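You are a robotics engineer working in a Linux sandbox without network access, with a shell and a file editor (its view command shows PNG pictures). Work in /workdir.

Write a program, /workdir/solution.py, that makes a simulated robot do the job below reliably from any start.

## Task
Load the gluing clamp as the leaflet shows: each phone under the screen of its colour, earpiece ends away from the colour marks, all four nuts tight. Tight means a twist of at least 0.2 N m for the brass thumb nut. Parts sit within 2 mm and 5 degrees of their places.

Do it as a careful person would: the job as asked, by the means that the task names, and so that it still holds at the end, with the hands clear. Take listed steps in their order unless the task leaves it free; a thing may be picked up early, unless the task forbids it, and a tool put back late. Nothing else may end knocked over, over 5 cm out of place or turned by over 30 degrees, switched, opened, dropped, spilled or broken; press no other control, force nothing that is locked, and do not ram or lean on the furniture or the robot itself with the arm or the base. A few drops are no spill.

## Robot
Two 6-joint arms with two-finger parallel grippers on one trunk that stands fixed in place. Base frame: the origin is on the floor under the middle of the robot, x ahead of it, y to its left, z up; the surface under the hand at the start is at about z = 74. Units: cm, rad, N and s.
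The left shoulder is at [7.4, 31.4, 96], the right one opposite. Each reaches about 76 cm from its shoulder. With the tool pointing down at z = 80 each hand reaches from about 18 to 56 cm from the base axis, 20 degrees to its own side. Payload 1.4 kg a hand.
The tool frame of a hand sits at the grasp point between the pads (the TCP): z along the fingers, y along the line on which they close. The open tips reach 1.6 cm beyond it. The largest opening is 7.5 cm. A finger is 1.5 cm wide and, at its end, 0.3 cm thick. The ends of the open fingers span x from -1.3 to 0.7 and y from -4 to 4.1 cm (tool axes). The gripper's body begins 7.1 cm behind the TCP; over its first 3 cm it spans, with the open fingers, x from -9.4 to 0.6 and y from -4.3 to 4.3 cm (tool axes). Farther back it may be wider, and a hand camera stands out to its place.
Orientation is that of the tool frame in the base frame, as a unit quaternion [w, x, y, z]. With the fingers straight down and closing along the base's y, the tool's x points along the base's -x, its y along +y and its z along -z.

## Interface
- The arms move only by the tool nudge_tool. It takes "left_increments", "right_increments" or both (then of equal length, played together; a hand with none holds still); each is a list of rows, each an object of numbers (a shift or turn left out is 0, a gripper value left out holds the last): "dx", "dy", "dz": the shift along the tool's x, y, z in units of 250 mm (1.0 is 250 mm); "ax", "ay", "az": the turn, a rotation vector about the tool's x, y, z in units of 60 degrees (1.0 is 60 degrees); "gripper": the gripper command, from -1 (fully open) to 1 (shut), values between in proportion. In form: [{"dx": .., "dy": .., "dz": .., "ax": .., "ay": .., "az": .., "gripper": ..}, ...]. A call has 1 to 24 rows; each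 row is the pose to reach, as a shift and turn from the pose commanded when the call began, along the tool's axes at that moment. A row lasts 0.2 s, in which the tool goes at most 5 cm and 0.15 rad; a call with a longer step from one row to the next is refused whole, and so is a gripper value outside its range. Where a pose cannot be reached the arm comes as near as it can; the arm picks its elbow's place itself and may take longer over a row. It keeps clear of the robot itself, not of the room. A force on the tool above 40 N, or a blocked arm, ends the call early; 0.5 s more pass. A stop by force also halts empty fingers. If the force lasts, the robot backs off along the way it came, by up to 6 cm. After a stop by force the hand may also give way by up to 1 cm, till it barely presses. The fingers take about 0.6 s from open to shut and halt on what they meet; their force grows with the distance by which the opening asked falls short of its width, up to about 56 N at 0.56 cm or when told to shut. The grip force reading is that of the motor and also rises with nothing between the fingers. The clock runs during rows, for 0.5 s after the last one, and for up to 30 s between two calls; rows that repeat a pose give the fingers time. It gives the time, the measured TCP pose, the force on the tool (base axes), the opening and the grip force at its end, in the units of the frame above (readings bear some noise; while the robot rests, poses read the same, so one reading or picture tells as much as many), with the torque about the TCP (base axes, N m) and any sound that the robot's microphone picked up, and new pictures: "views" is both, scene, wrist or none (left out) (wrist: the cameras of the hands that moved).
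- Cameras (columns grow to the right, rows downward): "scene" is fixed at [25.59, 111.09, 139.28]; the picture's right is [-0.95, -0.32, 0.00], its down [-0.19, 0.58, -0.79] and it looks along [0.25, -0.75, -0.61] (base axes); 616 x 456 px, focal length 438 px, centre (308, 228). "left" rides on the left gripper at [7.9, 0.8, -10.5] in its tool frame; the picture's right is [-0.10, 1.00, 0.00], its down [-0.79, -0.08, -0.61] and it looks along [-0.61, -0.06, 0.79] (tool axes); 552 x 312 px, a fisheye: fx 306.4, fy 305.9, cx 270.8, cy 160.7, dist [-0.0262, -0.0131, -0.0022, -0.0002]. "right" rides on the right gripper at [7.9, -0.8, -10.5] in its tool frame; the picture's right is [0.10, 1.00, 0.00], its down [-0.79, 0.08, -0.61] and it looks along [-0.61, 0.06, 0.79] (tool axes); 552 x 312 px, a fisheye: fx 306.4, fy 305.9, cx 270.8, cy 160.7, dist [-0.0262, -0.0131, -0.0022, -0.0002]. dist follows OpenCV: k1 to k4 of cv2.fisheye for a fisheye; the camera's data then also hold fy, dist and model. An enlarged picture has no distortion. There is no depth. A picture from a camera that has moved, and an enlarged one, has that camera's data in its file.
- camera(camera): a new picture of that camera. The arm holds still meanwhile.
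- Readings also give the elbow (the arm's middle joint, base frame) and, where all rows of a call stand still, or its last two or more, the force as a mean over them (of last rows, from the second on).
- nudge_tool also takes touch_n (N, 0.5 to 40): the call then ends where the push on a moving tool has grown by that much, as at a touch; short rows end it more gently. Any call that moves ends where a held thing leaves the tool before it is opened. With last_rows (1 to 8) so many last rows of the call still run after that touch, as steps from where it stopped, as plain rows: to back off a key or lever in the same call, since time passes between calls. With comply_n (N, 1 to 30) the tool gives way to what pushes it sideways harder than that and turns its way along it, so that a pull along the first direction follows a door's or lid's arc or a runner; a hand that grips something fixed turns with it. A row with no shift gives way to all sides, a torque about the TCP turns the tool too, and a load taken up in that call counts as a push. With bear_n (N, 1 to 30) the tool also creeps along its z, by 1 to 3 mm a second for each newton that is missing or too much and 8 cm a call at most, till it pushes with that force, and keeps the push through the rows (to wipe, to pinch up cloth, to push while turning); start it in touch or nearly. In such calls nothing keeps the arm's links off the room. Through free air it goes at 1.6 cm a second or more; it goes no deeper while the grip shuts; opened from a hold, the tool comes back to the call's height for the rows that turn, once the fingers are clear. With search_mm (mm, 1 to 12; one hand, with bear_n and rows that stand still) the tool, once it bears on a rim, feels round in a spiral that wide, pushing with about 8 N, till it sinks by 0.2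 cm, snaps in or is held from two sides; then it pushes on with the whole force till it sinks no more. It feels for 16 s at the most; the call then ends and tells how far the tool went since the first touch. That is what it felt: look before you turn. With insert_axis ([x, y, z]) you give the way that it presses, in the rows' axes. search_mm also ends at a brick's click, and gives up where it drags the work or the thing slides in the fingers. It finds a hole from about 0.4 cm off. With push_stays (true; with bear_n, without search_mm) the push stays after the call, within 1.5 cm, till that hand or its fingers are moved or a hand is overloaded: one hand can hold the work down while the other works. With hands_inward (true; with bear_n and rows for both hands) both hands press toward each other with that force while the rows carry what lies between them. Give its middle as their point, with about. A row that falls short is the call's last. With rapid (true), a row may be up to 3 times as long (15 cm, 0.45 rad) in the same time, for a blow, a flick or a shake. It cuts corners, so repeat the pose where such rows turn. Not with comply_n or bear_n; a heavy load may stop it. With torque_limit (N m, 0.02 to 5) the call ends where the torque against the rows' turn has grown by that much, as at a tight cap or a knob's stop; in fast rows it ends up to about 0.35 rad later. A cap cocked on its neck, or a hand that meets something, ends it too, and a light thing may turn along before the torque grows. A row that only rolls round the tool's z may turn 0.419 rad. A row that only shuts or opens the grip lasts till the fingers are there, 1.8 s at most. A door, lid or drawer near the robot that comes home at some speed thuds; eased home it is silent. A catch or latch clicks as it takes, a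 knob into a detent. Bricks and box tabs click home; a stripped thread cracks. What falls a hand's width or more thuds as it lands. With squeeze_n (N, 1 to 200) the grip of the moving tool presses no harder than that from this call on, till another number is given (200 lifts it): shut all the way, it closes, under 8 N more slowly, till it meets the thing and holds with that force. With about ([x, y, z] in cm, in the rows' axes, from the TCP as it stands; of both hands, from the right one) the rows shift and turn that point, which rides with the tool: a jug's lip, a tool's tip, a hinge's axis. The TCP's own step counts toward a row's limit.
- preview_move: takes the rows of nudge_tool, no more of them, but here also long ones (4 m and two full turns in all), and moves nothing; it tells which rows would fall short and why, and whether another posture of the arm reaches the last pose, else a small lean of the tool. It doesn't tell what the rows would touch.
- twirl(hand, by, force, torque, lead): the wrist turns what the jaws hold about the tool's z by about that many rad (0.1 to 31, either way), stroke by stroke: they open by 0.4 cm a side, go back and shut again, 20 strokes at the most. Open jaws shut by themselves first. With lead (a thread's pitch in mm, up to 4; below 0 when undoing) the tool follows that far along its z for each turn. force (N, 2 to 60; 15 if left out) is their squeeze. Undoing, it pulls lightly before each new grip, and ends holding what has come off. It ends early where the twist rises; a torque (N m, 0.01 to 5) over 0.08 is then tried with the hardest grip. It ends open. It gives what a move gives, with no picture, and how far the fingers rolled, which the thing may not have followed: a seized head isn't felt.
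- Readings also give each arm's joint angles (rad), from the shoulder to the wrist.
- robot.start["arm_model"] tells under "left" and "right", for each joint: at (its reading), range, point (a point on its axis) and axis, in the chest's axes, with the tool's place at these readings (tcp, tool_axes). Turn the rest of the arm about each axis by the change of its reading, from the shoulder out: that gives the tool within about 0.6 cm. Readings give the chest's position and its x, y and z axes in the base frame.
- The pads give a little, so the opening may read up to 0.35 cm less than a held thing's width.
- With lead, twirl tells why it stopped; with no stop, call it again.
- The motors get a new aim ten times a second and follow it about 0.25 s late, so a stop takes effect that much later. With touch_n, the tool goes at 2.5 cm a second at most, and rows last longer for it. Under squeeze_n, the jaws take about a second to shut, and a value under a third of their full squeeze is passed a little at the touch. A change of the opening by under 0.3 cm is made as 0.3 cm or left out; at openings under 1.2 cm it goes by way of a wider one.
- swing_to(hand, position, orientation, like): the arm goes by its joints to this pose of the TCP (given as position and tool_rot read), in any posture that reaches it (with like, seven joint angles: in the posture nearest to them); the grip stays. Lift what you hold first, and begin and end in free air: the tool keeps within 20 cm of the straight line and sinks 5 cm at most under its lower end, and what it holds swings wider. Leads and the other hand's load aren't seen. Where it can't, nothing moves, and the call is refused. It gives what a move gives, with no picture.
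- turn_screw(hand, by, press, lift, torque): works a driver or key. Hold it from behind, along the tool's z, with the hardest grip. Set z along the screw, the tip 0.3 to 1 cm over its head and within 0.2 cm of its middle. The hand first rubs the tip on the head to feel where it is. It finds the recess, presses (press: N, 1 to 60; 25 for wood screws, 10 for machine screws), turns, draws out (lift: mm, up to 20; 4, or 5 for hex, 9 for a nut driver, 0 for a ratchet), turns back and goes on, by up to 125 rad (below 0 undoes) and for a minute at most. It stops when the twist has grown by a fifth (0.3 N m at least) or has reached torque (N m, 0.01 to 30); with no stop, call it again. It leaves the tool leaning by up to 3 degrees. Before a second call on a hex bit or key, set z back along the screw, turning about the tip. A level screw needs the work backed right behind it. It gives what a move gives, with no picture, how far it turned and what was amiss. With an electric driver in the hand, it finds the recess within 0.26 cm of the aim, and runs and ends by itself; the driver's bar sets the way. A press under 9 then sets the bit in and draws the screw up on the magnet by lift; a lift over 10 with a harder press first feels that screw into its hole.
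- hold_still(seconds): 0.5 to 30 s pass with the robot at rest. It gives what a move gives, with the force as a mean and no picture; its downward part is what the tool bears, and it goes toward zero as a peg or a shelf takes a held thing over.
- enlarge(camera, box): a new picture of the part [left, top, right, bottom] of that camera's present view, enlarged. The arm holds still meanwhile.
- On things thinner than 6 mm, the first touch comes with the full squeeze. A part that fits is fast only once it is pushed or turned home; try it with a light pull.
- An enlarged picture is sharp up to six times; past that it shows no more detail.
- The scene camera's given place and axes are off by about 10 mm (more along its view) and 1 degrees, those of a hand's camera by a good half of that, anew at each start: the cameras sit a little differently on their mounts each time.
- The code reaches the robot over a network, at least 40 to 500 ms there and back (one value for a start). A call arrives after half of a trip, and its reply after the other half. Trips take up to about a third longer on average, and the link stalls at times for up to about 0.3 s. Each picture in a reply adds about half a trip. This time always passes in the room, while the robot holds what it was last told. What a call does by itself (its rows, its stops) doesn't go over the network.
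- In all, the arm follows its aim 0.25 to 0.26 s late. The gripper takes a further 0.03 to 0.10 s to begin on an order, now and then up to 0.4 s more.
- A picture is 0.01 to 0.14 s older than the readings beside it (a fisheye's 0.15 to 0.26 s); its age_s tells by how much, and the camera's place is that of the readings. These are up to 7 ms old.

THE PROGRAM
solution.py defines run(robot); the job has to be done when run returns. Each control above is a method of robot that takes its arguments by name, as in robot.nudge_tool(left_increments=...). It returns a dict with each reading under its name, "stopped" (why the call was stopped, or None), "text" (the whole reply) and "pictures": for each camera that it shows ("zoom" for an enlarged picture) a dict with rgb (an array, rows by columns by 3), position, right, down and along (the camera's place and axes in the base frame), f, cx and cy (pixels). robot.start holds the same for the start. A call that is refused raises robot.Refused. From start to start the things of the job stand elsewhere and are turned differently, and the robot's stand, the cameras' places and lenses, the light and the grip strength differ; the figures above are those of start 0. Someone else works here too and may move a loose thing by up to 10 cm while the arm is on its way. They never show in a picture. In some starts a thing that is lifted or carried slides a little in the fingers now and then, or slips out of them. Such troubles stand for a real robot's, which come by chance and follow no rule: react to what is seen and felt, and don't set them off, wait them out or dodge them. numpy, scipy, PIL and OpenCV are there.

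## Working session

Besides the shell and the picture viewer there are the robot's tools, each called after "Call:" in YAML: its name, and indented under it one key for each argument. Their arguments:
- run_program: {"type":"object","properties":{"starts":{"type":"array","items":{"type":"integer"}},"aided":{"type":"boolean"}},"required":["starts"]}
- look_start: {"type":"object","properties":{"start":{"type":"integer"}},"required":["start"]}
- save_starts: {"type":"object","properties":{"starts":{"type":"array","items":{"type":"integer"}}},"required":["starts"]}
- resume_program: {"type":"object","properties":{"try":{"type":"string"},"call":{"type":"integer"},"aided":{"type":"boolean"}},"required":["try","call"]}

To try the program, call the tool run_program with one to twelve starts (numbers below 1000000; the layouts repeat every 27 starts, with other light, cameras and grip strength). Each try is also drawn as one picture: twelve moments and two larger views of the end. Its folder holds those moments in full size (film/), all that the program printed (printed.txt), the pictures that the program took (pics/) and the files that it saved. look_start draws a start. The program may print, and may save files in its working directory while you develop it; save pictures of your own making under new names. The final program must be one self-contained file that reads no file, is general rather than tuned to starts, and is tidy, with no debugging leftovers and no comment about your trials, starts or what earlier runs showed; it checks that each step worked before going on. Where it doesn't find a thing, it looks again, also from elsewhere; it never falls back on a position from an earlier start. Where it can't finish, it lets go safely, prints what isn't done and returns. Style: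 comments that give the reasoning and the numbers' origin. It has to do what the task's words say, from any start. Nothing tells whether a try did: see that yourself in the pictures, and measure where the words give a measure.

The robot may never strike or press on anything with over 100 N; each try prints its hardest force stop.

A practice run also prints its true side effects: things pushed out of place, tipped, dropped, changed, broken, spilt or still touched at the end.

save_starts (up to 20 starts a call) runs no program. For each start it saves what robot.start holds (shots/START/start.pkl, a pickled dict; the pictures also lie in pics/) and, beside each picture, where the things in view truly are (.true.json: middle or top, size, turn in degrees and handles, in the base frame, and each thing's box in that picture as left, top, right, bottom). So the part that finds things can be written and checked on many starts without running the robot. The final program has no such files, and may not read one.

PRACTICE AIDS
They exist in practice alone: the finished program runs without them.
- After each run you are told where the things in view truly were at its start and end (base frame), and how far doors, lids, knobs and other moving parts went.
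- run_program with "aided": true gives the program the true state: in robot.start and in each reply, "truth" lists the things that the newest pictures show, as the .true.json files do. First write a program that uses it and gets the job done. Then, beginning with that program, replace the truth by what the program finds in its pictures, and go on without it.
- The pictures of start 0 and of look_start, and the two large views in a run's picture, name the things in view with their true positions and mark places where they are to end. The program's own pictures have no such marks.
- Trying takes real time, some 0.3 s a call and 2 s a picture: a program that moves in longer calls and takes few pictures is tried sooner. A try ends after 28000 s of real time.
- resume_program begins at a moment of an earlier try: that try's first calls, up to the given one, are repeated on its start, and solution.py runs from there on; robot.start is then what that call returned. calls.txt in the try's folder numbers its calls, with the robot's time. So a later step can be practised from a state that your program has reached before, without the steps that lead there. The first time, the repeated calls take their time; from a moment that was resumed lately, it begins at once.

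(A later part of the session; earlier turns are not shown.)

```bash
cd /workdir; cat src/90_job*; cat dev/wrap.py dev/x5.py dev/x4.py; cat tools/build.sh tools/ed.py
```

```text
# ---------------------------------------------------------------- the job

def leaflet():
    """The leaflet's steps: for each, the parts with their seats in the bed's frame."""
    steps, w = [], 0.0
    for shapes in (PHONE, SCREEN, dict.fromkeys(COLOURS, PAD), dict.fromkeys(COLOURS, PLATEN)):
        w += shapes['gold'].thick
        steps.append([(shapes[colour], shift(0, NEST_V[colour], w)) for colour in COLOURS])
    steps.append([(BAR, flat(side * STUD_U, 0, w + BAR.thick, np.pi / 2)) for side in (-1, 1)])
    # A nut drops 0.8 cm over a stud's tip before the threads meet.
    steps.append([(NUT, shift(su * STUD_U, sv * STUD_V, STUD_TOP + NUT.thick - 0.8)) for su, sv in CORNERS[::-1]])
    return steps


STEPS = leaflet()
SEATS = [seat for step in STEPS for seat in step]


class Job(Nuts):
    """Decides what to do next from where the things are, so that a mishap is mended like any other state."""

    def seated(self, shape, seat):
        return next((t for t in self.things
                     if t.shape is shape and t.seat is not None and norm((t.seat - seat)[:2, 3]) < 1), None)

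    def free_seats(self):
        """Those of the first step that is not done."""
        steps = ([(shape, seat) for shape, seat in step if not self.seated(shape, seat)] for step in STEPS)
        return next(filter(None, steps), [])

    def seat_for(self, thing, seats):
        return min((seat for shape, seat in seats if shape is thing.shape),
                   key=lambda seat: norm((self.bed.T @ seat - thing.T)[:2, 3]))

    def landing(self, shape, seat):
        """Where the hand has to bring a part: bars and nuts to the studs' tips."""
        return self.bed.T @ (lifted(seat, STUD_TOP + shape.thick - seat[2, 3]) if shape in (BAR, NUT) else seat)

    def clear(self, thing, T, margin):
        """Whether the thing would have that much room all round if it lay at T."""
        points = self.obstacles(thing)
        return not Thing(thing.shape, T).covers(points[points[:, 2] > T[2, 3] - thing.shape.thick + 0.3], margin).any()

    def free_spots(self, thing):
        """Poses, in groups by preference, to lay a thing down for a new hold: on a bare stand or on the mat."""
        shape = thing.shape
        yaws = np.arange(0, shape.period or 0.1, np.pi / 6)
        if shape not in (BAR, NUT):
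            yield [lifted(T, shape.thick - SCREEN['gold'].thick) @ turn(z=yaw) for T in self.stands
                   for yaw in yaws if abs(np.sin(yaw)) < 0.6]
        for us, vs in (((-13.5,), (0, 9, -9)), ((-14, -8, -3, 1), (20, -20)), ((-14, -8, -3), (25, -25, 31, -31))):
            yield [self.bed.T @ flat(u, v, shape.thick - BED.thick, yaw) for u in us for v in vs for yaw in yaws]

    def relay(self, thing, seat):
        """The cheapest (cost, arm, hold, spot) to a spot from which the left arm can finish, or None."""
        best, goal = (np.inf,), self.landing(thing.shape, seat)
        arms = [arm for arm in self.arms if self.best_hold(arm, thing, thing.T, thing.T)]
        least = self.best_hold(self.left, thing, goal, goal) if arms else None
        for spots in self.free_spots(thing) if least else ():
            for spot in spots:
                onward = self.clear(thing, spot, 1.5) and self.best_hold(self.left, thing, spot, goal)
                for arm in arms if onward and onward[0] < best[0] else ():
                    way = self.best_hold(arm, thing, thing.T, spot)
                    if way and way[0] + onward[0] < best[0]:
                        best = way[0] + onward[0], arm, *way[1:]
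            if best[0] < least[0] + 4:
                break
        return best if best[0] < np.inf else None

    def rake(self, thing):
        """The best (arm, touch, step) to draw a thing to where it can be pinched with ease, or None."""
        arm, obstacles, best = self.nearer(thing.T[:3, 3]), self.obstacles(thing), (np.inf,)
        outward = arm.bearing(thing.T[:3, 3])
        a, b = thing.shape.half - np.minimum(thing.shape.half, 1.0)
        # Near the middle it turns least under the fingers.
        touches = [(tilt / 0.25) ** 2 / 4 + 0.3 * norm(point) for point in grid(-a, a, -b, b, 0.7) for tilt in STEEP_TILTS[2:]], [
            shift(*point) @ pinch(0, 0, outward - heading(thing.T), tilt)
            for point in grid(-a, a, -b, b, 0.7) for tilt in STEEP_TILTS[2:]]
        cost, touch = min(((cost + self.pose_cost(arm, thing.T @ T, 0, obstacles), T) for cost, T in zip(*touches)),
                          key=cost_of)
        for aside in np.arange(-180, 180, 20) * DEG if cost < np.inf else ():
            for length in range(2, 17, 2):
                step = -length * rot((0, 0, outward + aside))[:, 0]
                end = shift(*step) @ thing.T
                if not (self.clear(thing, end, min(0.8, 0.3 * length - 0.6))
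                        and self.pose_cost(arm, end @ touch, 0, obstacles) < np.inf):
                    break
                way = self.best_hold(arm, thing, end, end) if length % 4 == 0 else None
                # Where no drag is enough, the one that gains most will do.
                cost = way[0] + 0.2 * length if way else 50 - length * np.cos(aside)
                best = min(best, (cost, arm, touch, step), key=cost_of)
        return best[1:] if best[0] < 49 else None

    def place(self, thing, seat, hold, end):
        note('PLAN', thing.shape.name, thing.T[:3, 3], 'to', seat[:3, 3], 'hold', hold[:3, 3], 180 - slope(hold) / DEG, 'roll', slope(end) / DEG)  # dev
        end = inv(self.bed.T) @ end
        # A close look may show that a thing on the bed is in its place after all.
        if self.approach(self.left, thing, hold) and not (
                self.bed.covers(thing.T[:3, 3]) and self.check(self.left.look(CLOSE_UP), thing, seat)):
            self.put(self.left, thing, self.take(self.left, thing, hold), end, seat)

    def move(self, thing, arm, hold, spot):
        note('RELAY', arm.side, thing.shape.name, thing.T[:3, 3], 'to', spot[:3, 3], heading(spot) / DEG, 'hold', hold[:3, 3], 180 - slope(hold) / DEG)  # dev
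        if self.approach(arm, thing, hold):
            self.set_down(arm, thing, self.take(arm, thing, hold), spot)

    def draw(self, thing, arm, touch, step):
        note('RAKE', arm.side, thing.shape.name, thing.T[:3, 3], heading(thing.T) / DEG, 'by', step, 'touch', touch[:3, 3], 180 - slope(touch) / DEG)  # dev
        if self.approach(arm, thing, pinch(0, -3, arm.bearing(thing.T[:3, 3]) - heading(thing.T), TILTS[3])):
            self.drag(arm, thing, touch, step)

    def next_things(self, free):
        """The things to deal with next, each with its seat, nearest first."""
        loose = [t for t in self.things if t.seat is None]
        wanted = [t for t in loose if any(t.shape is shape for shape, _ in free)]
        # What lies loose on the bed is in the way, and goes first, from the top down.
        stray = max((t for t in loose if self.bed.covers(t.T[:3, 3])), key=lambda t: t.T[2, 3], default=None)
        if stray:
            return [(stray, self.seat_for(stray, free if stray in wanted else SEATS))]
        return [(t, next(seat for shape, seat in free if shape is t.shape))
                for t in sorted(wanted, key=lambda t: norm((t.T - self.bed.T)[:2, 3]))]

    def advance(self, free):
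        """Brings one thing to its seat, or else nearer to it."""
        shapes, pairs = [shape for shape, _ in free], self.next_things(free)
        ways = [(self.best_hold(self.left, t, t.T, self.landing(t.shape, seat)), t, seat)
                for t, seat in pairs if t.shape in shapes]
        direct = min(((way[0], t, seat, *way[1:]) for way, t, seat in ways if way), key=cost_of, default=(np.inf,))
        note('direct cost', direct[0])  # dev
        # An awkward hold is riskier than a second pick.
        for thing, seat in pairs if direct[0] > 2.5 else ():
            way = self.relay(thing, seat)
            if way and way[0] < direct[0] - 1:
                return self.move(thing, *way[1:])
        if direct[0] < np.inf:
            return self.place(*direct[1:])
        if self.missing(shapes):
            self.search(shapes)
            if self.missing(shapes):
                raise Trouble(f'a {shapes[0].kind} is not found')
            return
        for thing, seat in pairs:
            if not thing.followed:
                # From afar it may have been seen wrongly.
                thing.followed = True
                return self.lose(thing)
            way = not self.bed.covers(thing.T[:3, 3]) and self.rake(thing)
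            if way:
                return self.draw(thing, *way)
            thing.followed = False
        raise Trouble(f'no hold is found for the {pairs[0][0].shape.name}')

    def take(self, arm, thing, hold):
        """Picks a thing up; a screen leaves its stand behind as an obstacle."""
        held = self.pick(arm, thing, hold)
        place = self.load[2]
        if thing.shape.kind == 'screen' and abs(place[2, 3] - self.level - thing.shape.top) < 0.4 and not any(
                norm((place - T)[:2, 3]) < 3 for T in self.stands):
            self.stands.append(place)
        return held

    def recover(self):
        """Frees the hands: what is still held goes back to where it lay, what has fallen is looked for."""
        if self.load:
            arm, thing, place = self.load
            try:
                if self.holds(arm, thing.shape):
                    held = inv(arm.T) @ thing.T
                    self.withdraw(arm, 2)
                    self.set_down(arm, thing, held, place)
            except Trouble as trouble:
                print('While laying it back:', trouble)
        for arm in self.arms:
            with suppress(Trouble):
                if arm.T[2, 3] < self.level + 11:
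                    arm.grip(min(arm.opening + 1.2, 7.5))
                    self.withdraw(arm, self.level + 12 - arm.T[2, 3])
        if self.load:
            thing, self.load = self.load[1], None
            self.lose(thing)

    def inspect(self):
        """Looks over the tops of the stacks. A part that seems out of place gets a close look or is laid anew."""
        placed = [(self.seated(shape, seat), seat) for shape, seat in SEATS if self.seated(shape, seat)]
        middle = apply(self.bed.T, (-1, 0, placed[-1][1][2, 3] if placed else 0))
        for picture in self.tour(self.left, [self.left.view(middle, 22, heading(self.bed.T))]):
            self.spot_bed(picture)
            for thing, seat in placed:
                if not any(t.covers(thing.T[:3, 3], 1) and t.T[2, 3] > thing.T[2, 3] + 0.1 for t in self.things):
                    before = thing.seat
                    if self.check(picture, thing, seat, 0.1):
                        thing.seat = before

    def load_bed(self):
        """Works till every part is in its seat."""
        kind = SEATS[0][0].kind
        for _ in range(120):
            ckpt(self, kind)  # dev
            free = self.free_seats()
            if not free or self.failures > 10:
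                break
            try:
                if free[0][0].kind != kind:
                    kind, self.failures = free[0][0].kind, 0
                    if kind == STOP: return  # dev
                    self.inspect()
                else:
                    self.advance(free)
            except Trouble as trouble:
                print('Trying again:', trouble)
                note('TROUBLE', trouble)  # dev
                if self.failures > 2: raise  # dev
                self.failures += 1
                self.recover()


def run(robot):
    job = Job(robot)
    job.survey()
    job.load_bed()


# ---- dev wrapper
import pickle, time, base64, zlib, sys, traceback, io
np.set_printoptions(suppress=True, precision=2, linewidth=220, floatmode='fixed')
LOG = None
NOTES = sys.stdout
RESUME = globals().get('RESUME')
STOP = None
def note(*a):
    print('[%d %.0f]' % (LOG.n, LOG.t) if LOG else '', *[('%.2f' % x if isinstance(x, (float, np.floating)) else x) for x in a], file=NOTES, flush=True)
class Log:
    def __init__(s, robot):
        s.r = robot; s.L = []; s.start = robot.start; s.Refused = robot.Refused; s.n = 0; s.t = 0; s.seen = []; s.base = 0
        s.add('start', {}, robot.start, 0)
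    def add(s, n, k, r, dt):
        pics = {c: dict({a: b for a, b in p.items() if a != 'rgb'}, png=cv2.imencode('.jpg', np.asarray(p['rgb']), [1, 97, cv2.IMWRITE_JPEG_SAMPLING_FACTOR, 0x111111])[1]) for c, p in (r.get('pictures') or {}).items()}
        s.L.append((n, k, dict({a: b for a, b in r.items() if a not in ('pictures', 'text')}, real=dt), pics)); s.t = r.get('time_s', s.t)
    def __getattr__(s, n):
        if n.startswith('__'): raise AttributeError(n)
        f = getattr(s.r, n)
        def g(**k):
            t = time.time()
            try: r = f(**k)
            except s.Refused as e:
                note('REFUSED', n, e); s.n += 1; s.add(n, k, {}, 0); raise
            s.n += 1; s.add(n, k, r, time.time() - t); return r
        return g
    def save(s): pickle.dump(s.L, open('log.pkl', 'wb')); pickle.dump(s.seen, open('seen.pkl', 'wb'))
def shown(p, shape, seen): LOG.seen.append((p.n, shape.name, inv(p.T) @ seen.T, seen.share, inv(p.hand[0][1]) @ p.T, p.opening))
def all_shapes(): return {s.name: s for s in globals().values() if isinstance(s, Shape)} | {s.name: s for s in COUNT}
class Pk(pickle.Pickler):
    def persistent_id(s, o):
        if isinstance(o, Shape): return ('shape', o.name)
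        if isinstance(o, Log): return ('log', 0)
        if isinstance(o, type) and globals().get(o.__name__) is o and not o.__module__.startswith(('scipy', 'numpy')): return ('class', o.__name__)
        if isinstance(o, dict) and 'pictures' in o: return ('dict', {k: v for k, v in o.items() if k != 'pictures'})
class Unpk(pickle.Unpickler):
    def persistent_load(s, p): return all_shapes()[p[1]] if p[0] == 'shape' else LOG if p[0] == 'log' else globals()[p[1]] if p[0] == 'class' else p[1]
def ckpt(H, label=''):
    n = LOG.base + LOG.n
    with open('ck_%d.pkl' % n, 'wb') as f: Pk(f).dump((n, H.__dict__))
    note('CKPT', n, label)
def restore(cls):
    H = cls.__new__(cls); LOG.base, H.__dict__ = Unpk(io.BytesIO(zlib.decompress(base64.b64decode(RESUME)))).load(); return H
real_run = globals().get('run')
def run(robot):
    global LOG, NOTES
    NOTES = open('notes.txt', 'w')
    LOG = Log(robot); t = time.time(); c = time.process_time()
    try: (globals().get('experiment') or real_run)(LOG)
    except Exception as e: traceback.print_exc(file=NOTES); print('CRASH', repr(e))
    finally:
        note('END real %.0f cpu %.0f' % (time.time() - t, time.process_time() - c)); LOG.save()
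STOP = 'nut'
def experiment(robot):
    if RESUME: J = restore(Job)
    else:
        J = Job(robot); J.survey()
    J.load_bed()
    ckpt(J, 'end')
def nut_hold(yaw, tilt, depth=1.4):
    return shift(z=-depth) @ turn(z=yaw) @ shift(-0.75 + 0.9 * tilt) @ tool_axes(0, tilt) @ shift(*-TIP)
def experiment(robot):
    if RESUME: H = restore(Hands)
    else:
        H = Hands(robot); H.survey(); ckpt(H)
    L = H.left; bx = H.bed.T[0, 3]
    (su, sv), tilt = ((-1, 1), 0) if bx < 49 else ((-1, -1), 15 * DEG) if bx < 54 else ((1, 1), 30 * DEG)
    plans = []
    for t in H.things:
        if t.shape is NUT and slope(t.T) < 0.15:
            t.T = shift(*t.T[:3, 3])
            for yaw in np.arange(-120, 121, 15) * DEG:
                T = t.T @ nut_hold(yaw, tilt)
                plans.append((H.pose_cost(L, T, 4.5, H.obstacles(t)) + 0.2 * abs(yaw - L.bearing(t.T[:3, 3])), t, yaw))
    cost, nut, yaw = min(plans, key=lambda p: p[0]); note('PLAN', cost, nut.T[:3, 3], yaw / DEG, tilt / DEG)
    hold = nut_hold(yaw, tilt); back = inv(hold)
    H.travel(L, lifted(nut.T @ hold @ shift(1, 0, -1.5), 3), opening=4.5)
    note(H.spot(L.look(), nut, 2.5)); nut.T = shift(*nut.T[:3, 3])
    H.hover(L, back, nut.T, 1.2)
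    note(H.spot(L.look(CLOSE_UP), nut, 1.5), nut.T[:3, 3], slope(nut.T) / DEG); nut.T = shift(*nut.T[:3, 3])
    L.trim(back, nut.T, 0.15); L.lower((L.T @ back - nut.T)[2, 3] - 0.3)
    H.spot(L.look(CLOSE_UP), nut, 1.0); note('before grip', gap(shift(*nut.T[:3, 3]) @ hold, L.T))
    L.grip(0, 20); note('gripped', L.opening)
    held = inv(L.T) @ nut.T; held[1, 3] = 0
    L.go(lifted(L.T, 3), speed=1.5)
    held = H.spot_held(L, L.look(CLOSE_UP), nut, held)
    axis = held[:3, 2]; held = pose(held[:3, 3], rot(np.cross(back[:3, 2], axis)) @ inv(nut_hold(0, tilt))[:3, :3]); note('held', held[:3, 3], np.cross(back[:3, 2], axis) / DEG)
    stud = lambda w, yaw: shift(*apply(H.bed.T, (su * STUD_U, sv * STUD_V, w))) @ turn(z=yaw)
    mid = L.bearing(stud(0, 0)[:3, 3]); half = 60 * DEG if tilt < 0.4 else 40 * DEG
    goal = lambda: stud(STUD_TOP + 1.4, mid + half)
    L.go(lifted(L.T, 6), lifted(goal(), 2.5) @ inv(held))
    def look():
        nonlocal held
        p = L.look(CLOSE_UP); held = H.spot_held(L, p, nut, held); H.spot_bed(L.look())
        miss = gap(goal(), nut.T); note('miss', miss * [1, 1, 1, 57, 57, 57]); return miss
    look(); H.hover(L, held, goal(), 0.5)
    for _ in range(3):
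        miss = look()
        if L.trim(held, goal(), 0.06) == 0: break
    L.lower(miss[2] + 0.2); look(); ckpt(H, 'on stud')
    def arc(w0, w1, y0, y1, back, **k):
        n = int(abs(y1 - y0) / 0.12) + 2
        rows = [L.solve(stud(w0 + (w1 - w0) * t, y0 + (y1 - y0) * t) @ back) for t in np.linspace(0, 1, n)]
        note('slack', min(map(L.slack, rows)))
        aims, _ = L.lead(rows); L.play(aims + aims[-1:] * 2, **k)
        note('arc', gap(stud(w1, y1) @ back, L.T) * [1, 1, 1, 57, 57, 57], L.reply['left_ft_force'], L.reply['left_moment'], L.opening)
    w = apply(inv(H.bed.T), nut.T[:3, 3])[2]; note('w', w)
    arc(w - 0.2, w - 0.3, mid + half, mid - half, inv(held)); look()
    for i in range(8):
        L.grip(4.2)
        p = L.look(CLOSE_UP); H.spot_bed(p); ok = H.spot(p, nut, 1.0, (0.3, 0.3, 0.1, 0.03))
        P = inv(H.bed.T) @ nut.T; w = P[2, 3]; note('NUT', ok, 'w %.3f' % w, P[:2, 3] - (su * STUD_U, sv * STUD_V), slope(P) / DEG)
        arc(w, w, mid - half, mid + half, nut_hold(0, tilt, 1.0))
        L.grip(0, 15); note('gripped', L.opening)
        arc(w - 0.1, w - 0.15, mid + half, mid - half, nut_hold(0, tilt, 1.0))
    if tilt == 0:
        for i in range(2):
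            r = robot.twirl(hand='left', by=12.0, lead=1.25, torque=0.3); note(r['text'][:600]); L.take(r)
            p = L.look(CLOSE_UP); H.spot_bed(p); ok = H.spot(p, nut, 1.0, (0.3, 0.3, 0.1, 0.03))
            P = inv(H.bed.T) @ nut.T; w = P[2, 3]; note('NUT', ok, 'w %.3f' % w, P[:2, 3] - (su * STUD_U, sv * STUD_V), slope(P) / DEG)
        L.aim = None
    L.grip(5); L.go(lifted(L.T, 4)); L.look(CLOSE_UP)
#!/bin/bash
# [CK=runs/x/ck_N.pkl] build.sh [experiment.py] : dev build;  build.sh final : final build
cd /workdir
if [ "$1" = final ]; then cat src/[0-9]*.py | grep -v '# dev$' > solution.py
else ( cat src/[0-9]*.py; [ -n "$CK" ] && python3 -c "import sys,zlib,base64;print('RESUME =',base64.b64encode(zlib.compress(open(sys.argv[1],'rb').read())))" $CK; cat dev/wrap.py "$@" ) > solution.py; fi
python3 -m py_compile solution.py && wc -l solution.py
def P(n):
    import glob
    return glob.glob(f'/workdir/src/{n}*.py')[0] if isinstance(n,int) else n
def sub(path, old, new):
    path=P(path); s=open(path).read(); assert s.count(old)==1,(path,old[:60],s.count(old)); open(path,'w').write(s.replace(old,new))
def cut(path, a, b, new):
    path=P(path); s=open(path).read(); assert s.count(a)==1,(path,a[:60],s.count(a)); i=s.index(a); j=s.index(b,i) if b else len(s); open(path,'w').write(s[:i]+new+s[j:])
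```

```bash
cd /workdir; ls runs | tail -30; for s in 2 6 9 12; do echo "=== $s"; grep -E "PLAN|RELAY|RAKE|TROUBLE|CHECK|pressing|dragged|END|Error|CKPT.*end" runs/018_start$s/notes.txt | cut -c1-200 | head -70; done
```

```text
005_start0
006_start0
007_start2
008_start2
009_start0
010_start0
011_start1
011_start11
011_start12
011_start3
012_start1
012_start11
012_start12
012_start3
013_start0
014_start1
014_start12
014_start3
015_start0
015_start1
015_start4
016_start0
016_start4
017_start0
018_start0
018_start1
018_start12
018_start2
018_start6
018_start9
=== 2
[48 145] PLAN white phone [41.57 50.47 74.28] to [0.00 8.40 0.62] hold [-1.40  0.00  1.18] 8.00 roll 0.00
[86 190] CHECK white phone 0.00 [ 0.04  0.00  0.00 -0.00 -0.05 -0.07]
[87 193] PLAN gold phone [41.51 41.41 74.42] to [0.00 0.00 0.62] hold [-1.40  0.00  1.18] 8.00 roll 0.15
[131 242] CHECK gold phone 0.00 [ 0.04  0.02 -0.00  0.02 -0.03  0.01]
[132 244] PLAN blue phone [41.41 59.59 74.46] to [ 0.00 -8.40  0.62] hold [-1.15  0.00  1.15] 16.00 roll 0.16
[165 288] CHECK blue phone 0.00 [ 0.04  0.01  0.01 -0.00 -0.10  0.11]
[168 292] CHECK white phone 0.10 [ 0.04  0.05 -0.00 -0.00  0.01  0.02]
[168 292] CHECK gold phone 0.10 [ 0.01  0.01 -0.00 -0.00  0.05 -0.12]
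[168 292] CHECK blue phone 0.10 [ 0.03 -0.03 -0.00  0.01  0.00  0.09]
[168 292] PLAN white screen [41.91 -0.65 74.93] to [0.00 8.40 0.92] hold [-1.40  0.00  1.50] 8.00 roll 0.35
[199 327] CHECK white screen 0.00 [ 0.02 -0.04 -0.01  0.02 -0.01  0.03]
[200 330] PLAN blue screen [41.85 -9.79 75.05] to [ 0.00 -8.40  0.92] hold [-1.15  0.00  1.47] 16.00 roll 0.20
[234 371] CHECK blue screen 0.00 [ 0.05 -0.04  0.00 -0.01 -0.03 -0.05]
[235 373] RELAY right gold screen [ 41.99 -18.75  75.01] to [41.64 -0.80 75.23] 0.28 hold [-1.15  0.00  1.50] 0.00
[257 408] PLAN gold screen [41.62 -0.76 75.18] to [0.00 0.00 0.92] hold [-1.40  0.00  1.50] 8.00 roll 0.14
[307 465] CHECK gold screen 0.00 [ 0.05 -0.00 -0.01  0.01  0.01  0.11]
[310 470] CHECK white screen 0.10 [ 0.11  0.07 -0.16  0.25 -0.53  0.12]
[310 470] CHECK gold screen 0.10 [ 0.04 -0.00 -0.00  0.00  0.03  0.05]
[310 470] CHECK blue screen 0.10 [ 0.19 -0.19 -0.19  0.66 -1.00  0.38]
[312 472] CHECK white screen 0.10 [ 0.17  0.09 -0.29 -0.34 -0.56 -0.33]
[312 472] CHECK gold screen 0.10 [ 0.03 -0.01 -0.00  0.00  0.02  0.04]
[314 474] CHECK white screen 0.10 [   0.14    0.03   -0.00   -0.00    0.00 -179.01]
[314 474] CHECK gold screen 0.10 [ 0.04 -0.01 -0.00 -0.00  0.03  0.04]
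[314 474] RELAY left blue screen [56.53 11.87 76.26] to [41.64 -0.80 75.23] 0.28 hold [-1.15  0.00  1.47] 16.00
[324 487] TROUBLE the fingers missed the blue screen
[326 491] RELAY left blue screen [56.25 11.81 76.26] to [41.64 -0.80 75.23] 0.28 hold [-1.15  0.00  1.47] 16.00
[339 505] TROUBLE the fingers missed the blue screen
[341 509] PLAN blue phone [56.41 12.11 76.17] to [ 0.00 -8.40  0.62] hold [-1.15  0.00  1.15] 16.00 roll 0.11
[355 543] TROUBLE the blue phone was not where it had been seen
[355 543] RELAY left blue screen [56.15 11.83 76.05] to [41.64 -0.80 75.23] -29.72 hold [-0.65  0.00  1.47] 16.00
[397 631] PLAN blue phone [56.69 11.93 75.91] to [ 0.00 -8.40  0.62] hold [-1.15  0.00  1.15] 16.00 roll 0.11
[400 638] CHECK blue phone 0.00 [ 0.04  0.03 -0.01  0.02 -0.05  0.02]
[402 641] CHECK blue phone 0.10 [ 0.03 -0.01 -0.00  0.01  0.01  0.02]
[402 641] CHECK gold screen 0.10 [ 0.04 -0.01 -0.00  0.00  0.02  0.09]
[404 643] CHECK blue phone 0.10 [ 0.04 -0.01 -0.00  0.01  0.00  0.04]
[404 643] CHECK gold screen 0.10 [ 0.05 -0.01 -0.00  0.00  0.02  0.05]
[404 643] PLAN white phone [56.18 28.84 75.95] to [0.00 8.40 0.62] hold [-1.40  0.00  1.18] 8.00 roll 0.06
[418 676] TROUBLE the white phone was not where it had been seen
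[481 849] TROUBLE a phone is not found
[543 1029] TROUBLE a phone is not found
[605 1206] TROUBLE a phone is not found
[605 1206] END real 1510 cpu 380
=== 6
[63 168] PLAN white phone [43.24 44.02 74.45] to [0.00 8.40 0.62] hold [-1.40  0.00  1.18] 8.00 roll 0.00
[111 238] CHECK white phone 0.00 [ 0.04  0.02  0.00 -0.01 -0.03  0.09]
[112 240] PLAN gold phone [42.43 35.22 74.47] to [0.00 0.00 0.62] hold [-1.15  0.00  1.15] 16.00 roll 0.13
[141 273] CHECK gold phone 0.00 [ 0.05 -0.03  0.01  0.00 -0.07 -0.03]
[142 276] RELAY left blue phone [45.26 58.91 74.65] to [43.40 45.20 74.62] -61.52 hold [ 1.40 -0.00  1.18] 8.00
[166 312] PLAN blue phone [43.42 45.49 74.83] to [ 0.00 -8.40  0.62] hold [-0.37  0.00  1.10] 23.00 roll 0.09
[197 356] CHECK blue phone 0.00 [ 0.07 -0.03  0.01  0.01 -0.08  0.05]
[200 361] CHECK white phone 0.10 [ 0.17  0.11 -0.25 -0.49  0.18  0.14]
[200 361] CHECK gold phone 0.10 [ 0.02 -0.04 -0.00 -0.00  0.04 -0.17]
[200 361] CHECK blue phone 0.10 [ 0.04 -0.07 -0.00  0.01  0.00  0.05]
[200 361] PLAN white screen [41.93 -6.85 75.09] to [0.00 8.40 0.92] hold [-1.90  0.00  1.50] 8.00 roll 0.38
[237 403] CHECK white screen 0.00 [ 0.03  0.01 -0.01  0.01  0.00  0.11]
[238 405] PLAN blue screen [ 41.43 -16.00  75.01] to [ 0.00 -8.40  0.92] hold [-0.18  0.00  1.28] 34.00 roll 0.16
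[276 453] CHECK blue screen 0.00 [ 0.08 -0.03  0.01 -0.01 -0.08  0.24]
[283 473] RELAY right gold screen [ 41.14 -24.88  74.91] to [41.53 -6.83 75.23] -1.37 hold [-1.15  0.00  1.50] 0.00
[306 503] PLAN gold screen [41.34 -6.72 75.14] to [0.00 0.00 0.92] hold [-1.15  0.00  1.47] 16.00 roll 0.11
[350 557] CHECK gold screen 0.00 [ 0.05 -0.01 -0.01  0.01 -0.01 -0.02]
[353 562] CHECK white screen 0.10 [   0.17    0.07   -0.00   -0.01    0.00 -178.88]
[353 562] CHECK gold screen 0.10 [ 0.03 -0.02 -0.00  0.00  0.01 -0.10]
[353 562] CHECK blue screen 0.10 [ 0.05 -0.05 -0.00  0.01 -0.00  0.41]
[355 564] CHECK gold screen 0.10 [ 0.02 -0.02 -0.00  0.00 -0.00 -0.13]
[355 564] CHECK blue screen 0.10 [ 0.16 -0.12 -0.14 -0.42 -0.35  0.75]
[357 566] CHECK gold screen 0.10 [ 0.02 -0.03 -0.00  0.00 -0.01 -0.09]
[357 566] CHECK blue screen 0.10 [ 0.05 -0.05 -0.00  0.00 -0.00  0.52]
[357 566] PLAN white phone [56.89 22.19 76.14] to [0.00 8.40 0.62] hold [-1.90  0.00  1.18] 8.00 roll 0.17
[371 600] TROUBLE the white phone was not where it had been seen
[373 605] RELAY left white screen [57.05 22.38 76.07] to [43.36 45.09 74.36] -61.32 hold [ 1.15 -0.00  1.47] 16.00
[377 612] TROUBLE the white screen does not lie between the fingers as planned
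[379 616] RELAY left white screen [56.87 22.06 76.23] to [41.53 -6.83 75.23] -1.37 hold [-1.90  0.00  1.50] 8.00
[389 628] TROUBLE the fingers missed the white screen
[391 631] RELAY left white screen [56.84 22.31 76.21] to [41.53 -6.83 75.23] -1.37 hold [-1.90  0.00  1.50] 8.00
[404 644] TROUBLE the fingers missed the white screen
[404 644] END real 925 cpu 157
=== 9
[64 176] PLAN gold phone [40.04 49.30 74.77] to [0.00 0.00 0.62] hold [-1.65  0.00  1.18] 0.00 roll 0.00
[96 232] CHECK gold phone 0.00 [ 0.03 -0.02 -0.00 -0.00 -0.05 -0.14]
[97 234] PLAN white phone [40.13 58.46 74.82] to [0.00 8.40 0.62] hold [-1.40  0.00  1.18] 8.00 roll 0.23
[136 282] CHECK white phone 0.00 [ 0.04 -0.01  0.00 -0.00 -0.05  0.01]
[137 284] PLAN blue phone [40.95 67.40 74.87] to [ 0.00 -8.40  0.62] hold [-1.15  0.00  1.15] 16.00 roll 0.18
[177 333] CHECK blue phone 0.00 [ 0.04  0.02  0.01  0.02 -0.14  0.08]
[180 338] CHECK white phone 0.10 [ 0.03  0.03 -0.00 -0.01  0.03  0.12]
[180 338] CHECK gold phone 0.10 [ 0.00 -0.02 -0.00 -0.00  0.04 -0.17]
[180 338] CHECK blue phone 0.10 [ 0.00 -0.02 -0.00  0.00  0.02  0.04]
[180 338] PLAN white screen [38.52  7.15 75.40] to [0.00 8.40 0.92] hold [-1.40  0.00  1.50] 8.00 roll 0.31
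[209 374] CHECK white screen 0.00 [ 0.01 -0.00 -0.01  0.01 -0.01  0.02]
[210 377] PLAN blue screen [37.97 -1.98 75.53] to [ 0.00 -8.40  0.92] hold [-1.40  0.00  1.50] 8.00 roll 0.14
[246 420] CHECK blue screen 0.00 [ 0.06  0.02 -0.00 -0.01 -0.03  0.08]
[247 423] PLAN gold screen [ 37.53 -10.98  75.51] to [0.00 0.00 0.92] hold [-1.15  0.00  1.47] 16.00 roll 0.04
[278 463] CHECK gold screen 0.00 [ 0.03 -0.01 -0.01 -0.00 -0.03  0.03]
[281 468] CHECK white screen 0.10 [-0.01  0.04 -0.00 -0.01 -0.00  0.26]
[281 468] CHECK gold screen 0.10 [ 0.01 -0.02 -0.00  0.00  0.01 -0.00]
[281 468] CHECK blue screen 0.10 [ 0.10 -0.09 -0.16 -0.31 -0.28  0.23]
[281 468] PLAN pad [56.30 48.60 74.98] to [0.00 8.40 1.72] hold [ 1.15 -0.00  0.97] 16.00 roll 0.46
[310 505] CHECK pad 0.00 [ 0.01 -0.02  0.00 -0.00 -0.10  0.06]
[311 508] PLAN pad [56.65 57.61 75.03] to [0.00 0.00 1.72] hold [-2.37  0.00  0.92] 23.00 roll 0.31
[343 548] CHECK pad 0.00 [-0.01  0.10  0.03 -0.27 -0.19  0.34]
[344 550] RAKE left pad [62.30 69.94 75.13] 128.37 by [-13.05  -9.26  -0.00] touch [0.06 2.49 1.34] 47.00
[346 557] TROUBLE the pad was not where it had been seen
[409 678] TROUBLE a pad is not found
[452 764] RAKE left pad [62.48 69.84 75.06] 127.80 by [-13.08  -9.22  -0.00] touch [0.06 2.49 1.34] 47.00
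[454 769] TROUBLE the pad was not where it had been seen
[519 896] TROUBLE a pad is not found
[519 896] END real 1078 cpu 157
=== 12
[63 173] PLAN gold phone [46.22 36.31 74.41] to [0.00 0.00 0.62] hold [-1.37  0.00  1.10] 23.00 roll 0.00
[103 239] CHECK gold phone 0.00 [ 0.06  0.02  0.01  0.01 -0.00  0.10]
[104 242] PLAN white phone [46.73 45.19 74.47] to [0.00 8.40 0.62] hold [-0.37  0.00  1.10] 23.00 roll 0.08
[136 283] CHECK white phone 0.00 [ 0.06 -0.01  0.02 -0.01 -0.07 -0.01]
[137 285] PLAN blue phone [46.20 58.57 74.53] to [ 0.00 -8.40  0.62] hold [0.32 0.00 0.96] 34.00 roll 0.25
[201 368] CHECK blue phone 0.00 [ 0.08  0.03  0.03  0.02 -0.07  0.07]
[204 374] CHECK white phone 0.10 [ 0.04  0.02 -0.00 -0.00  0.02  0.14]
[204 374] CHECK gold phone 0.10 [ 0.05 -0.00 -0.00  0.00  0.04  0.07]
[206 377] CHECK white phone 0.10 [ 0.06  0.02 -0.00  0.00  0.01 -0.17]
[206 377] CHECK gold phone 0.10 [ 0.05  0.01 -0.00 -0.00  0.04  0.13]
[206 377] PLAN blue phone [61.26  7.12 76.29] to [ 0.00 -8.40  0.62] hold [0.32 0.00 0.96] 34.00 roll 0.32
[209 380] CHECK blue phone 0.00 [ 0.06  0.02  0.00  0.01 -0.06  0.03]
[211 385] CHECK white phone 0.10 [ 0.07  0.02 -0.00 -0.00  0.01 -0.12]
[211 385] CHECK gold phone 0.10 [ 0.05  0.02 -0.00  0.00  0.04  0.17]
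[211 385] CHECK blue phone 0.10 [ 0.06 -0.02 -0.00  0.00  0.00 -0.18]
[211 385] PLAN white screen [46.90 -5.91 75.03] to [0.00 8.40 0.92] hold [-0.87  0.00  1.42] 23.00 roll 0.36
[213 389] RELAY left white screen [46.77 -5.98 75.42] to [46.77 46.30 74.40] -59.40 hold [ 2.15 -0.00  1.47] 16.00
[217 397] TROUBLE the white screen does not lie between the fingers as planned
[219 402] PLAN white screen [46.79 -5.76 75.38] to [0.00 8.40 0.92] hold [-0.87  0.00  1.42] 23.00 roll 0.36
[221 404] RELAY left white screen [46.84 -6.01 75.64] to [46.77 46.30 74.40] 120.60 hold [ 2.15 -0.00  1.47] 16.00
[225 411] TROUBLE the white screen does not lie between the fingers as planned
[227 416] PLAN white screen [46.76 -5.76 75.40] to [0.00 8.40 0.92] hold [-0.87  0.00  1.42] 23.00 roll 0.36
[229 417] RELAY left white screen [46.86 -5.99 75.61] to [46.77 46.30 74.40] -59.40 hold [ 1.15 -0.00  1.47] 16.00
[231 423] PLAN white screen [46.81 -5.79 75.38] to [0.00 8.40 0.92] hold [-0.87  0.00  1.42] 23.00 roll 0.36
[233 425] RELAY left white screen [46.84 -5.98 75.62] to [46.77 46.30 74.40] 120.60 hold [ 1.65 -0.00  1.47] 16.00
[237 433] TROUBLE the white screen does not lie between the fingers as planned
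[239 437] PLAN white screen [46.75 -5.78 75.35] to [0.00 8.40 0.92] hold [-0.87  0.00  1.42] 23.00 roll 0.36
[241 439] RELAY left white screen [46.82 -6.01 75.63] to [46.77 46.30 74.40] -59.40 hold [ 2.65 -0.00  1.47] 16.00
[245 447] TROUBLE the white screen does not lie between the fingers as planned
[245 447] END real 699 cpu 145
```

```bash
cd /workdir; awk '/^\[211 /,/^\[221 /' runs/018_start12/notes.txt | cut -c1-220 | head -80; cat tools/lp.py tools/ov.py
```

```text
[211 385]   bed 0.84 501 [ 0.14  0.24 -0.05  0.00  0.01 -0.00] [0.02 0.01 0.02]
[211 385]   spot? white phone 0.98 0.94 0.57 122 [ 0.14  0.06 -0.21 -0.01  0.01 -0.00]
[211 385]   spot? white phone 0.98 0.94 0.57 122 [ 0.14  0.06 -0.20 -0.01  0.01 -0.00]
[211 385]   spot? white phone 0.96 0.94 0.57 120 [ 0.15  0.07 -0.22 -0.01  0.01 -0.00]
[211 385]   spot white phone 0.98 0.94 0.57 122 [ 0.14  0.06 -0.20 -0.01  0.01 -0.00]
[211 385]   bed 0.84 507 [-0.00 -0.00  0.00 -0.00  0.00 -0.00] [0.02 0.01 0.02]
[211 385]   free 0.98 0.94 [ 0.20  0.05 -0.19 -0.35  0.23 -0.03]
[211 385] CHECK white phone 0.10 [ 0.07  0.02 -0.00 -0.00  0.01 -0.12]
[211 385]   spot? gold phone 0.96 0.96 1.00 208 [ 0.13 -0.04 -0.20  0.01  0.00  0.00]
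[211 385]   spot? gold phone 0.96 0.96 1.00 208 [ 0.14 -0.04 -0.20  0.01  0.00  0.00]
[211 385]   spot? gold phone 0.96 0.96 1.00 208 [ 0.14 -0.04 -0.21  0.01  0.00  0.00]
[211 385]   spot gold phone 0.96 0.96 1.00 208 [ 0.13 -0.04 -0.20  0.01  0.00  0.00]
[211 385]   bed 0.83 510 [ 0.00  0.00 -0.00 -0.00  0.00  0.00] [0.02 0.01 0.02]
[211 385]   free 0.96 0.97 [ 0.19 -0.02 -0.18  0.35  0.11  0.17]
[211 385] CHECK gold phone 0.10 [ 0.05  0.02 -0.00  0.00  0.04  0.17]
[211 385]   spot? blue phone 1.00 0.95 0.41 92 [ 0.04 -0.07 -0.07 -0.00  0.00 -0.00]
[211 385]   spot? blue phone 0.99 0.95 0.41 91 [ 0.07 -0.10 -0.10 -0.00  0.00 -0.00]
[211 385]   spot? blue phone 1.00 0.95 0.41 92 [ 0.07 -0.09 -0.09 -0.00  0.00 -0.00]
[211 385]   spot blue phone 1.00 0.95 0.41 92 [ 0.04 -0.07 -0.07 -0.00  0.00 -0.00]
[211 385]   bed 0.83 501 [ 0.00 -0.00 -0.00  0.00 -0.00  0.00] [0.02 0.01 0.02]
[211 385]   free 1.00 0.98 [ 0.10 -0.05 -0.06 -0.02  0.18 -0.09]
[211 385] CHECK blue phone 0.10 [ 0.06 -0.02 -0.00  0.00  0.00 -0.18]
[211 385] CKPT 211 screen
[211 385] direct cost 0.71
[211 385] PLAN white screen [46.90 -5.91 75.03] to [0.00 8.40 0.92] hold [-0.87  0.00  1.42] 23.00 roll 0.36
[212 389] go left [0.79 1.00 1.02 0.78 1.86 0.72] miss [ 0.13 -0.23  0.55 -0.50 -0.16  0.06] [-0.13 -0.12 -0.04]
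[213 389]   spot? white screen 0.90 0.88 1.00 198 [-0.14 -0.07  0.39  0.00 -0.01 -3.13]
[213 389]   spot? white screen 0.90 0.88 1.00 197 [-0.15 -0.07  0.40 -0.00 -0.01 -3.13]
[213 389]   spot? white screen 0.90 0.88 1.00 197 [-0.15 -0.07  0.39  0.00 -0.01 -3.13]
[213 389]   spot? white screen 0.41 0.55 1.00 43 [12.90 -0.34  0.03 -0.00  0.01  0.01]
[213 389]   spot? white screen 0.20 0.47 1.00 45 [10.14 -0.32  0.02 -0.00  0.01 -0.00]
[213 389]   spot white screen 0.90 0.88 1.00 198 [-0.14 -0.07  0.39  0.00 -0.01 -3.13]
[213 389] CKPT 213 screen
[213 389] direct cost 4.30
[213 389] RELAY left white screen [46.77 -5.98 75.42] to [46.77 46.30 74.40] -59.40 hold [ 2.15 -0.00  1.47] 16.00
[214 394] go left [0.78 1.07 0.84 0.99 1.76 0.74] miss [-0.02 -0.77  1.04 -0.53 -0.00  0.06] [-0.04  0.06  0.20]
[215 394]   spot? white screen 0.90 0.90 1.00 199 [ 0.11  0.19 -0.03 -0.00  0.01  0.00]
[215 394]   spot? white screen 0.91 0.90 1.00 201 [ 0.11  0.19 -0.03 -0.01  0.01  0.00]
[215 394]   spot? white screen 0.91 0.90 1.00 201 [ 0.11  0.19 -0.03 -0.00  0.01  0.00]
[215 394]   spot? white screen 0.31 0.57 0.92 64 [-0.17 -9.51 -0.13  0.00  0.01  0.01]
[215 394]   spot? white screen 0.42 0.58 1.00 45 [12.70  0.10 -0.05 -0.01 -0.02 -3.13]
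[215 394]   spot white screen 0.91 0.90 1.00 201 [ 0.11  0.19 -0.03 -0.00  0.01  0.00]
[216 397] go left [0.76 1.17 0.77 0.96 1.75 0.72] miss [-0.05  0.13 -0.78 -0.65  0.10 -0.41] [ 0.51 -0.32  0.26]
[217 397]   spot? white screen 0.92 0.86 0.99 266 [-0.08  0.04 -0.02 -0.03 -0.03 -3.14]
[217 397]   spot? white screen 0.92 0.86 0.99 266 [-0.08  0.04 -0.02 -0.03 -0.03 -3.14]
[217 397]   spot? white screen 0.94 0.86 0.99 270 [-0.09  0.04 -0.02 -0.03 -0.02 -3.14]
[217 397]   spot white screen 0.94 0.86 0.99 270 [-0.09  0.04 -0.02 -0.03 -0.02 -3.14]
[217 397] TROUBLE the white screen does not lie between the fingers as planned
[219 402] go left [0.76 1.11 0.58 1.18 1.76 0.72] miss [-0.04 -0.56  1.25 -0.45 -0.04 -0.03] [-0.12  0.15 -0.08]
[219 402] CKPT 219 screen
[219 402] direct cost 0.72
[219 402] PLAN white screen [46.79 -5.76 75.38] to [0.00 8.40 0.92] hold [-0.87  0.00  1.42] 23.00 roll 0.36
[220 404] go left [0.79 1.00 1.00 0.81 1.86 0.73] miss [ 0.06  0.28 -0.18  0.17 -0.29  0.18] [-0.14 -0.08 -0.18]
[221 404]   spot? white screen 0.90 0.88 1.00 198 [ 0.05 -0.25  0.26  0.01  0.02  3.14]
"usage: lp.py run cols scale idx...  : montage of logged pictures -> tmp/a.png (idx 'all' or a:b)"
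import sys,pickle,numpy as np,cv2,glob
run,cols,sc=sys.argv[1],int(sys.argv[2]),float(sys.argv[3])
L=pickle.load(open(glob.glob(f'/workdir/runs/{run}*/log.pkl')[0],'rb')); ims=[]; idx=[]
for a in sys.argv[4:]:
    idx+=list(range(len(L))) if a=='all' else list(range(int(a.split(':')[0]),min(len(L),int(a.split(':')[1])+1))) if ':' in a else [int(a)]
for i in idx:
    for k,p in L[i][3].items():
        im=p['rgb'] if 'rgb' in p else cv2.imdecode(p['png'],1)
        im=cv2.resize(np.asarray(im),None,fx=sc,fy=sc,interpolation=cv2.INTER_AREA if sc<1 else cv2.INTER_CUBIC).copy()
        cv2.putText(im,f'{i} {k}',(4,14),0,.5,(255,255,0),1); ims.append(im)
rows=[]
for r in range(0,len(ims),cols):
    R=ims[r:r+cols]; h=max(i.shape[0] for i in R)
    rows.append(np.hstack([np.pad(i,((0,h-i.shape[0]),(0,0),(0,0))) for i in R]))
w=max(r.shape[1] for r in rows)
cv2.imwrite('/workdir/tmp/a.png',np.vstack([np.pad(r,((0,0),(0,w-r.shape[1]),(0,0))) for r in rows])[...,::-1])
"usage: ov.py run cols scale idx|a:b ... : logged pictures with the fitted models -> tmp/a.png"
exec(open('/workdir/dev/common.py').read())
run,cols,sc=sys.argv[1],int(sys.argv[2]),float(sys.argv[3]); d=glob.glob(f'/workdir/runs/{run}*/')[0]
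L=pickle.load(open(d+'log.pkl','rb')); S=pickle.load(open(d+'seen.pkl','rb')); ims=[]; idx=[]
SH={s.name:s for s in [BED,*COUNT]}
for a in sys.argv[4:]:
    idx+=list(range(int(a.split(':')[0]),min(len(L),int(a.split(':')[1])+1))) if ':' in a else [int(a)]
for i in idx:
    for k,p in L[i][3].items():
        p['rgb']=cv2.imdecode(p['png'],1); mine=[s for s in S if s[0]==i]; pic=Picture(p)
        if mine: pic.hand=[(b,inv(mine[0][4])) for b in finger_bodies(mine[0][5])]
        im=pic.rgb.copy()
        for s in mine:
            others=[(SH[o[1]].solids[0],o[2]) for o in mine if o[1]!=s[1] and o[1]!='bed']
            e=pic.edges(SH[s[1]],s[2],.004,others)
            if e is None: continue
            P,al,rays,g,w=e; uv=pic.pixel(apply(s[2],P)); q=pic.pixel(rays*10)
            for a,b,ww in zip(uv,q,w): cv2.circle(im,tuple(int(v) for v in (a-.5)*16),12,(0,255,0) if ww>0 and norm(a-b)<1.2 else (255,0,255),-1,cv2.LINE_AA,4)
        im=cv2.resize(im,None,fx=sc,fy=sc,interpolation=cv2.INTER_AREA if sc<1 else cv2.INTER_CUBIC)
        cv2.putText(im,f'{i} '+' '.join('%s %d'%(s[1].split()[-1],100*s[3]) for s in mine),(4,14),0,.5,(255,255,0),1); ims.append(im)
sheet(ims,cols)
```

```bash
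cd /workdir; python3 tools/lp.py runs/018_start12 3 0.9 211:218
```

```text
Traceback (most recent call last):
  File "/workdir/tools/lp.py", line 4, in <module>
    L=pickle.load(open(glob.glob(f'/workdir/runs/{run}*/log.pkl')[0],'rb')); ims=[]; idx=[]
                       ~~~~~~~~~~~~~~~~~~~~~~~~~~~~~~~~~~~~~~~~~~^^^
IndexError: list index out of range
```

```bash
cd /workdir; python3 tools/lp.py 018_start12 3 0.9 211:218
```

```text
(no output)
```

View /workdir/tmp/a.png

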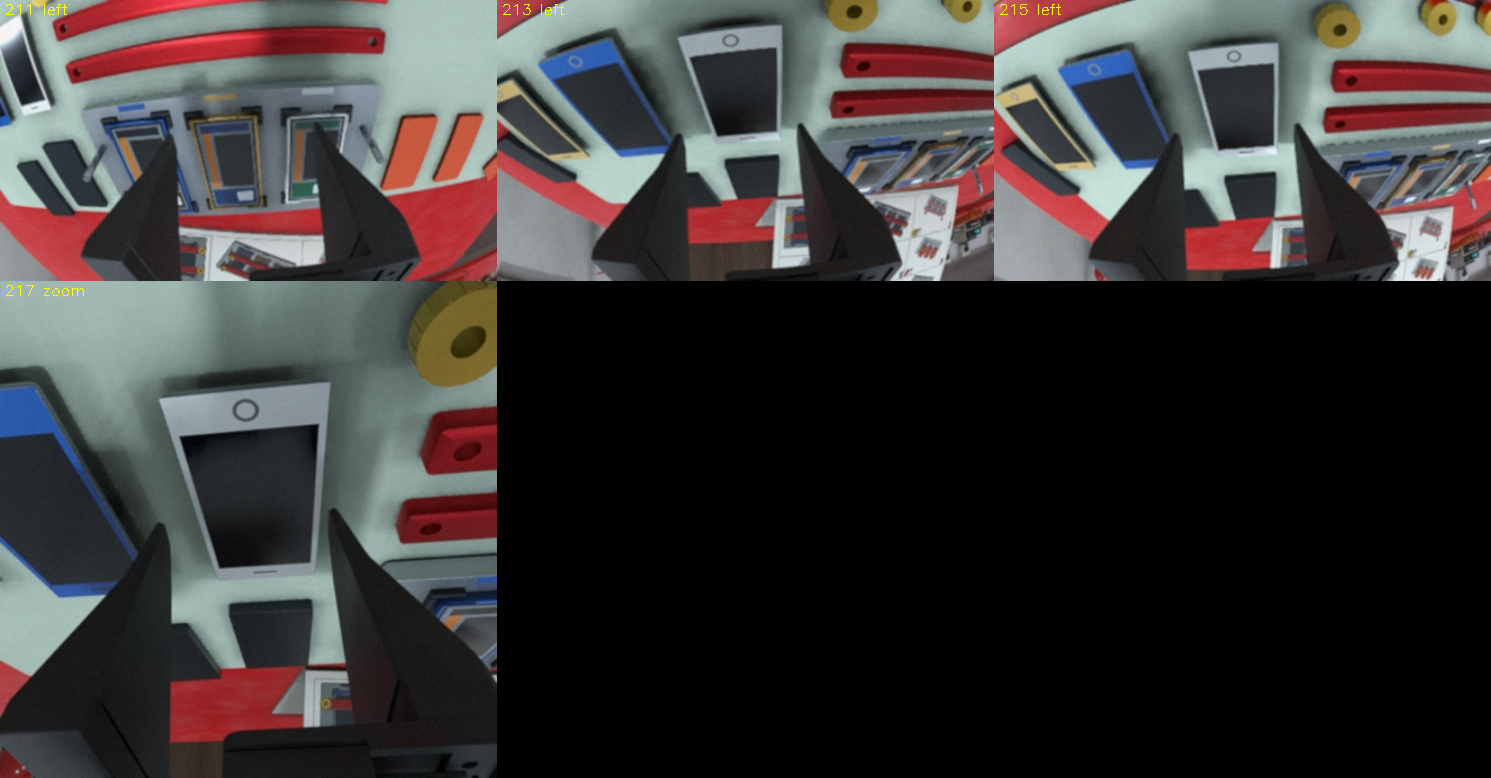

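```bash
cd /workdir; grep -nE "RAKE|pressing|dragged" runs/018_start1/notes.txt | cut -c1-200 | head -24; n=$(grep -E "RAKE" runs/018_start1/notes.txt | head -1 | sed 's/\[\([0-9]*\).*/\1/'); awk "/RAKE/{c++} c==1" runs/018_start1/notes.txt | grep -v "spot?" | cut -c1-200 | head -30
```

```text
794:[366 693] RAKE left pad [52.11 59.34 74.98] 121.49 by [-3.37 -2.15 -0.00] touch [-0.01  0.57  1.72] 23.00
805:[372 711] pressing [-0.9, -1.2, 4.7] [ 0.23  0.15 -0.16  0.00 -0.01  0.00]
807:[373 714] dragged [3.0, 2.9, -0.5] [-3.71 -2.36 -0.76  0.02 -0.03  0.00]
817:[377 719] RAKE left pad [51.34 58.73 74.88] 121.21 by [-3.38 -2.14 -0.00] touch [-0.01  0.99  1.77] 16.00
828:[383 735] pressing [0.6, 0.8, 6.1] [ 0.14  0.05 -0.18  0.00 -0.01 -0.00]
830:[384 738] dragged [4.6, 3.8, -0.3] [-3.73 -2.41 -0.80  0.02 -0.03  0.00]
840:[388 743] RAKE left pad [51.18 58.64 74.90] 120.13 by [-3.38 -2.14 -0.00] touch [-0.01  0.99  1.77] 16.00
851:[394 758] pressing [0.2, 0.3, 5.0] [ 0.14 -0.06 -0.21  0.00 -0.00 -0.00]
853:[395 761] dragged [5.6, 2.2, -0.7] [-3.77 -2.33 -0.86  0.02 -0.03  0.00]
863:[399 766] RAKE left pad [50.98 58.51 74.91] 119.91 by [-3.91 -0.86 -0.00] touch [-0.02  0.99  1.77] 16.00
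874:[405 781] pressing [0.8, -0.6, 6.6] [-0.01  0.05 -0.26 -0.00 -0.00 -0.00]
876:[406 785] dragged [5.6, 2.7, 1.1] [-4.39 -1.26 -0.85 -0.00 -0.03 -0.01]
886:[410 790] RAKE left pad [50.68 58.53 74.90] 119.97 by [-3.90 -0.87 -0.00] touch [-0.02  0.35  1.77] 16.00
897:[416 805] pressing [0.1, -0.2, 6.5] [-0.02  0.05 -0.23  0.00 -0.01  0.00]
899:[417 808] dragged [5.1, 3.1, 1.9] [-3.72 -0.80 -0.21  0.02 -0.06 -0.01]
[366 693] RAKE left pad [52.11 59.34 74.98] 121.49 by [-3.37 -2.15 -0.00] touch [-0.01  0.57  1.72] 23.00
[367 698] go left [-0.63  0.85  1.30  0.70  1.52  0.01] miss [-0.05 -0.05  1.85 -0.07  0.02 -0.19] [-0.87 -0.50 -0.82]
[368 698]   spot pad 0.95 0.76 0.80 86 [-0.45 -0.68 -0.15  0.01  0.01  0.01]
[370 706] go left [-0.62  1.04  1.00  0.81  1.54  0.03] miss [ 0.04 -0.32 -0.50  0.51 -0.17 -0.17] [0.15 0.02 0.50]
[371 708] go left [-0.62  1.06  1.02  0.76  1.54  0.03] miss [-0.03 -0.47 -0.14  0.10 -0.01  0.03] [0.14 0.11 0.49]
[372 711] go left [-0.62  1.10  1.05  0.70  1.54  0.03] miss [-0.04 -1.04 -0.58  0.99 -0.10  0.03] [0.23 0.15 1.14]
[372 711] pressing [-0.9, -1.2, 4.7] [ 0.23  0.15 -0.16  0.00 -0.01  0.00]
[373 714] go left [-0.62  0.89  1.47  0.49  1.54  0.03] miss [-0.03 -0.24 -0.59 -1.10 -0.08  0.07] [0.76 0.49 0.54]
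[373 714] dragged [3.0, 2.9, -0.5] [-3.71 -2.36 -0.76  0.02 -0.03  0.00]
[375 718] go left [-0.62  0.79  1.42  0.58  1.54  0.03] miss [-0.06  0.39 -0.31  0.28  0.02  0.00] [-0.06  0.03 -0.20]
[377 719]   spot pad 0.98 0.82 0.99 152 [ 3.06  2.22  0.04 -0.01 -0.01 -0.02]
[377 719] CKPT 377 pad
[377 719] direct cost inf
```

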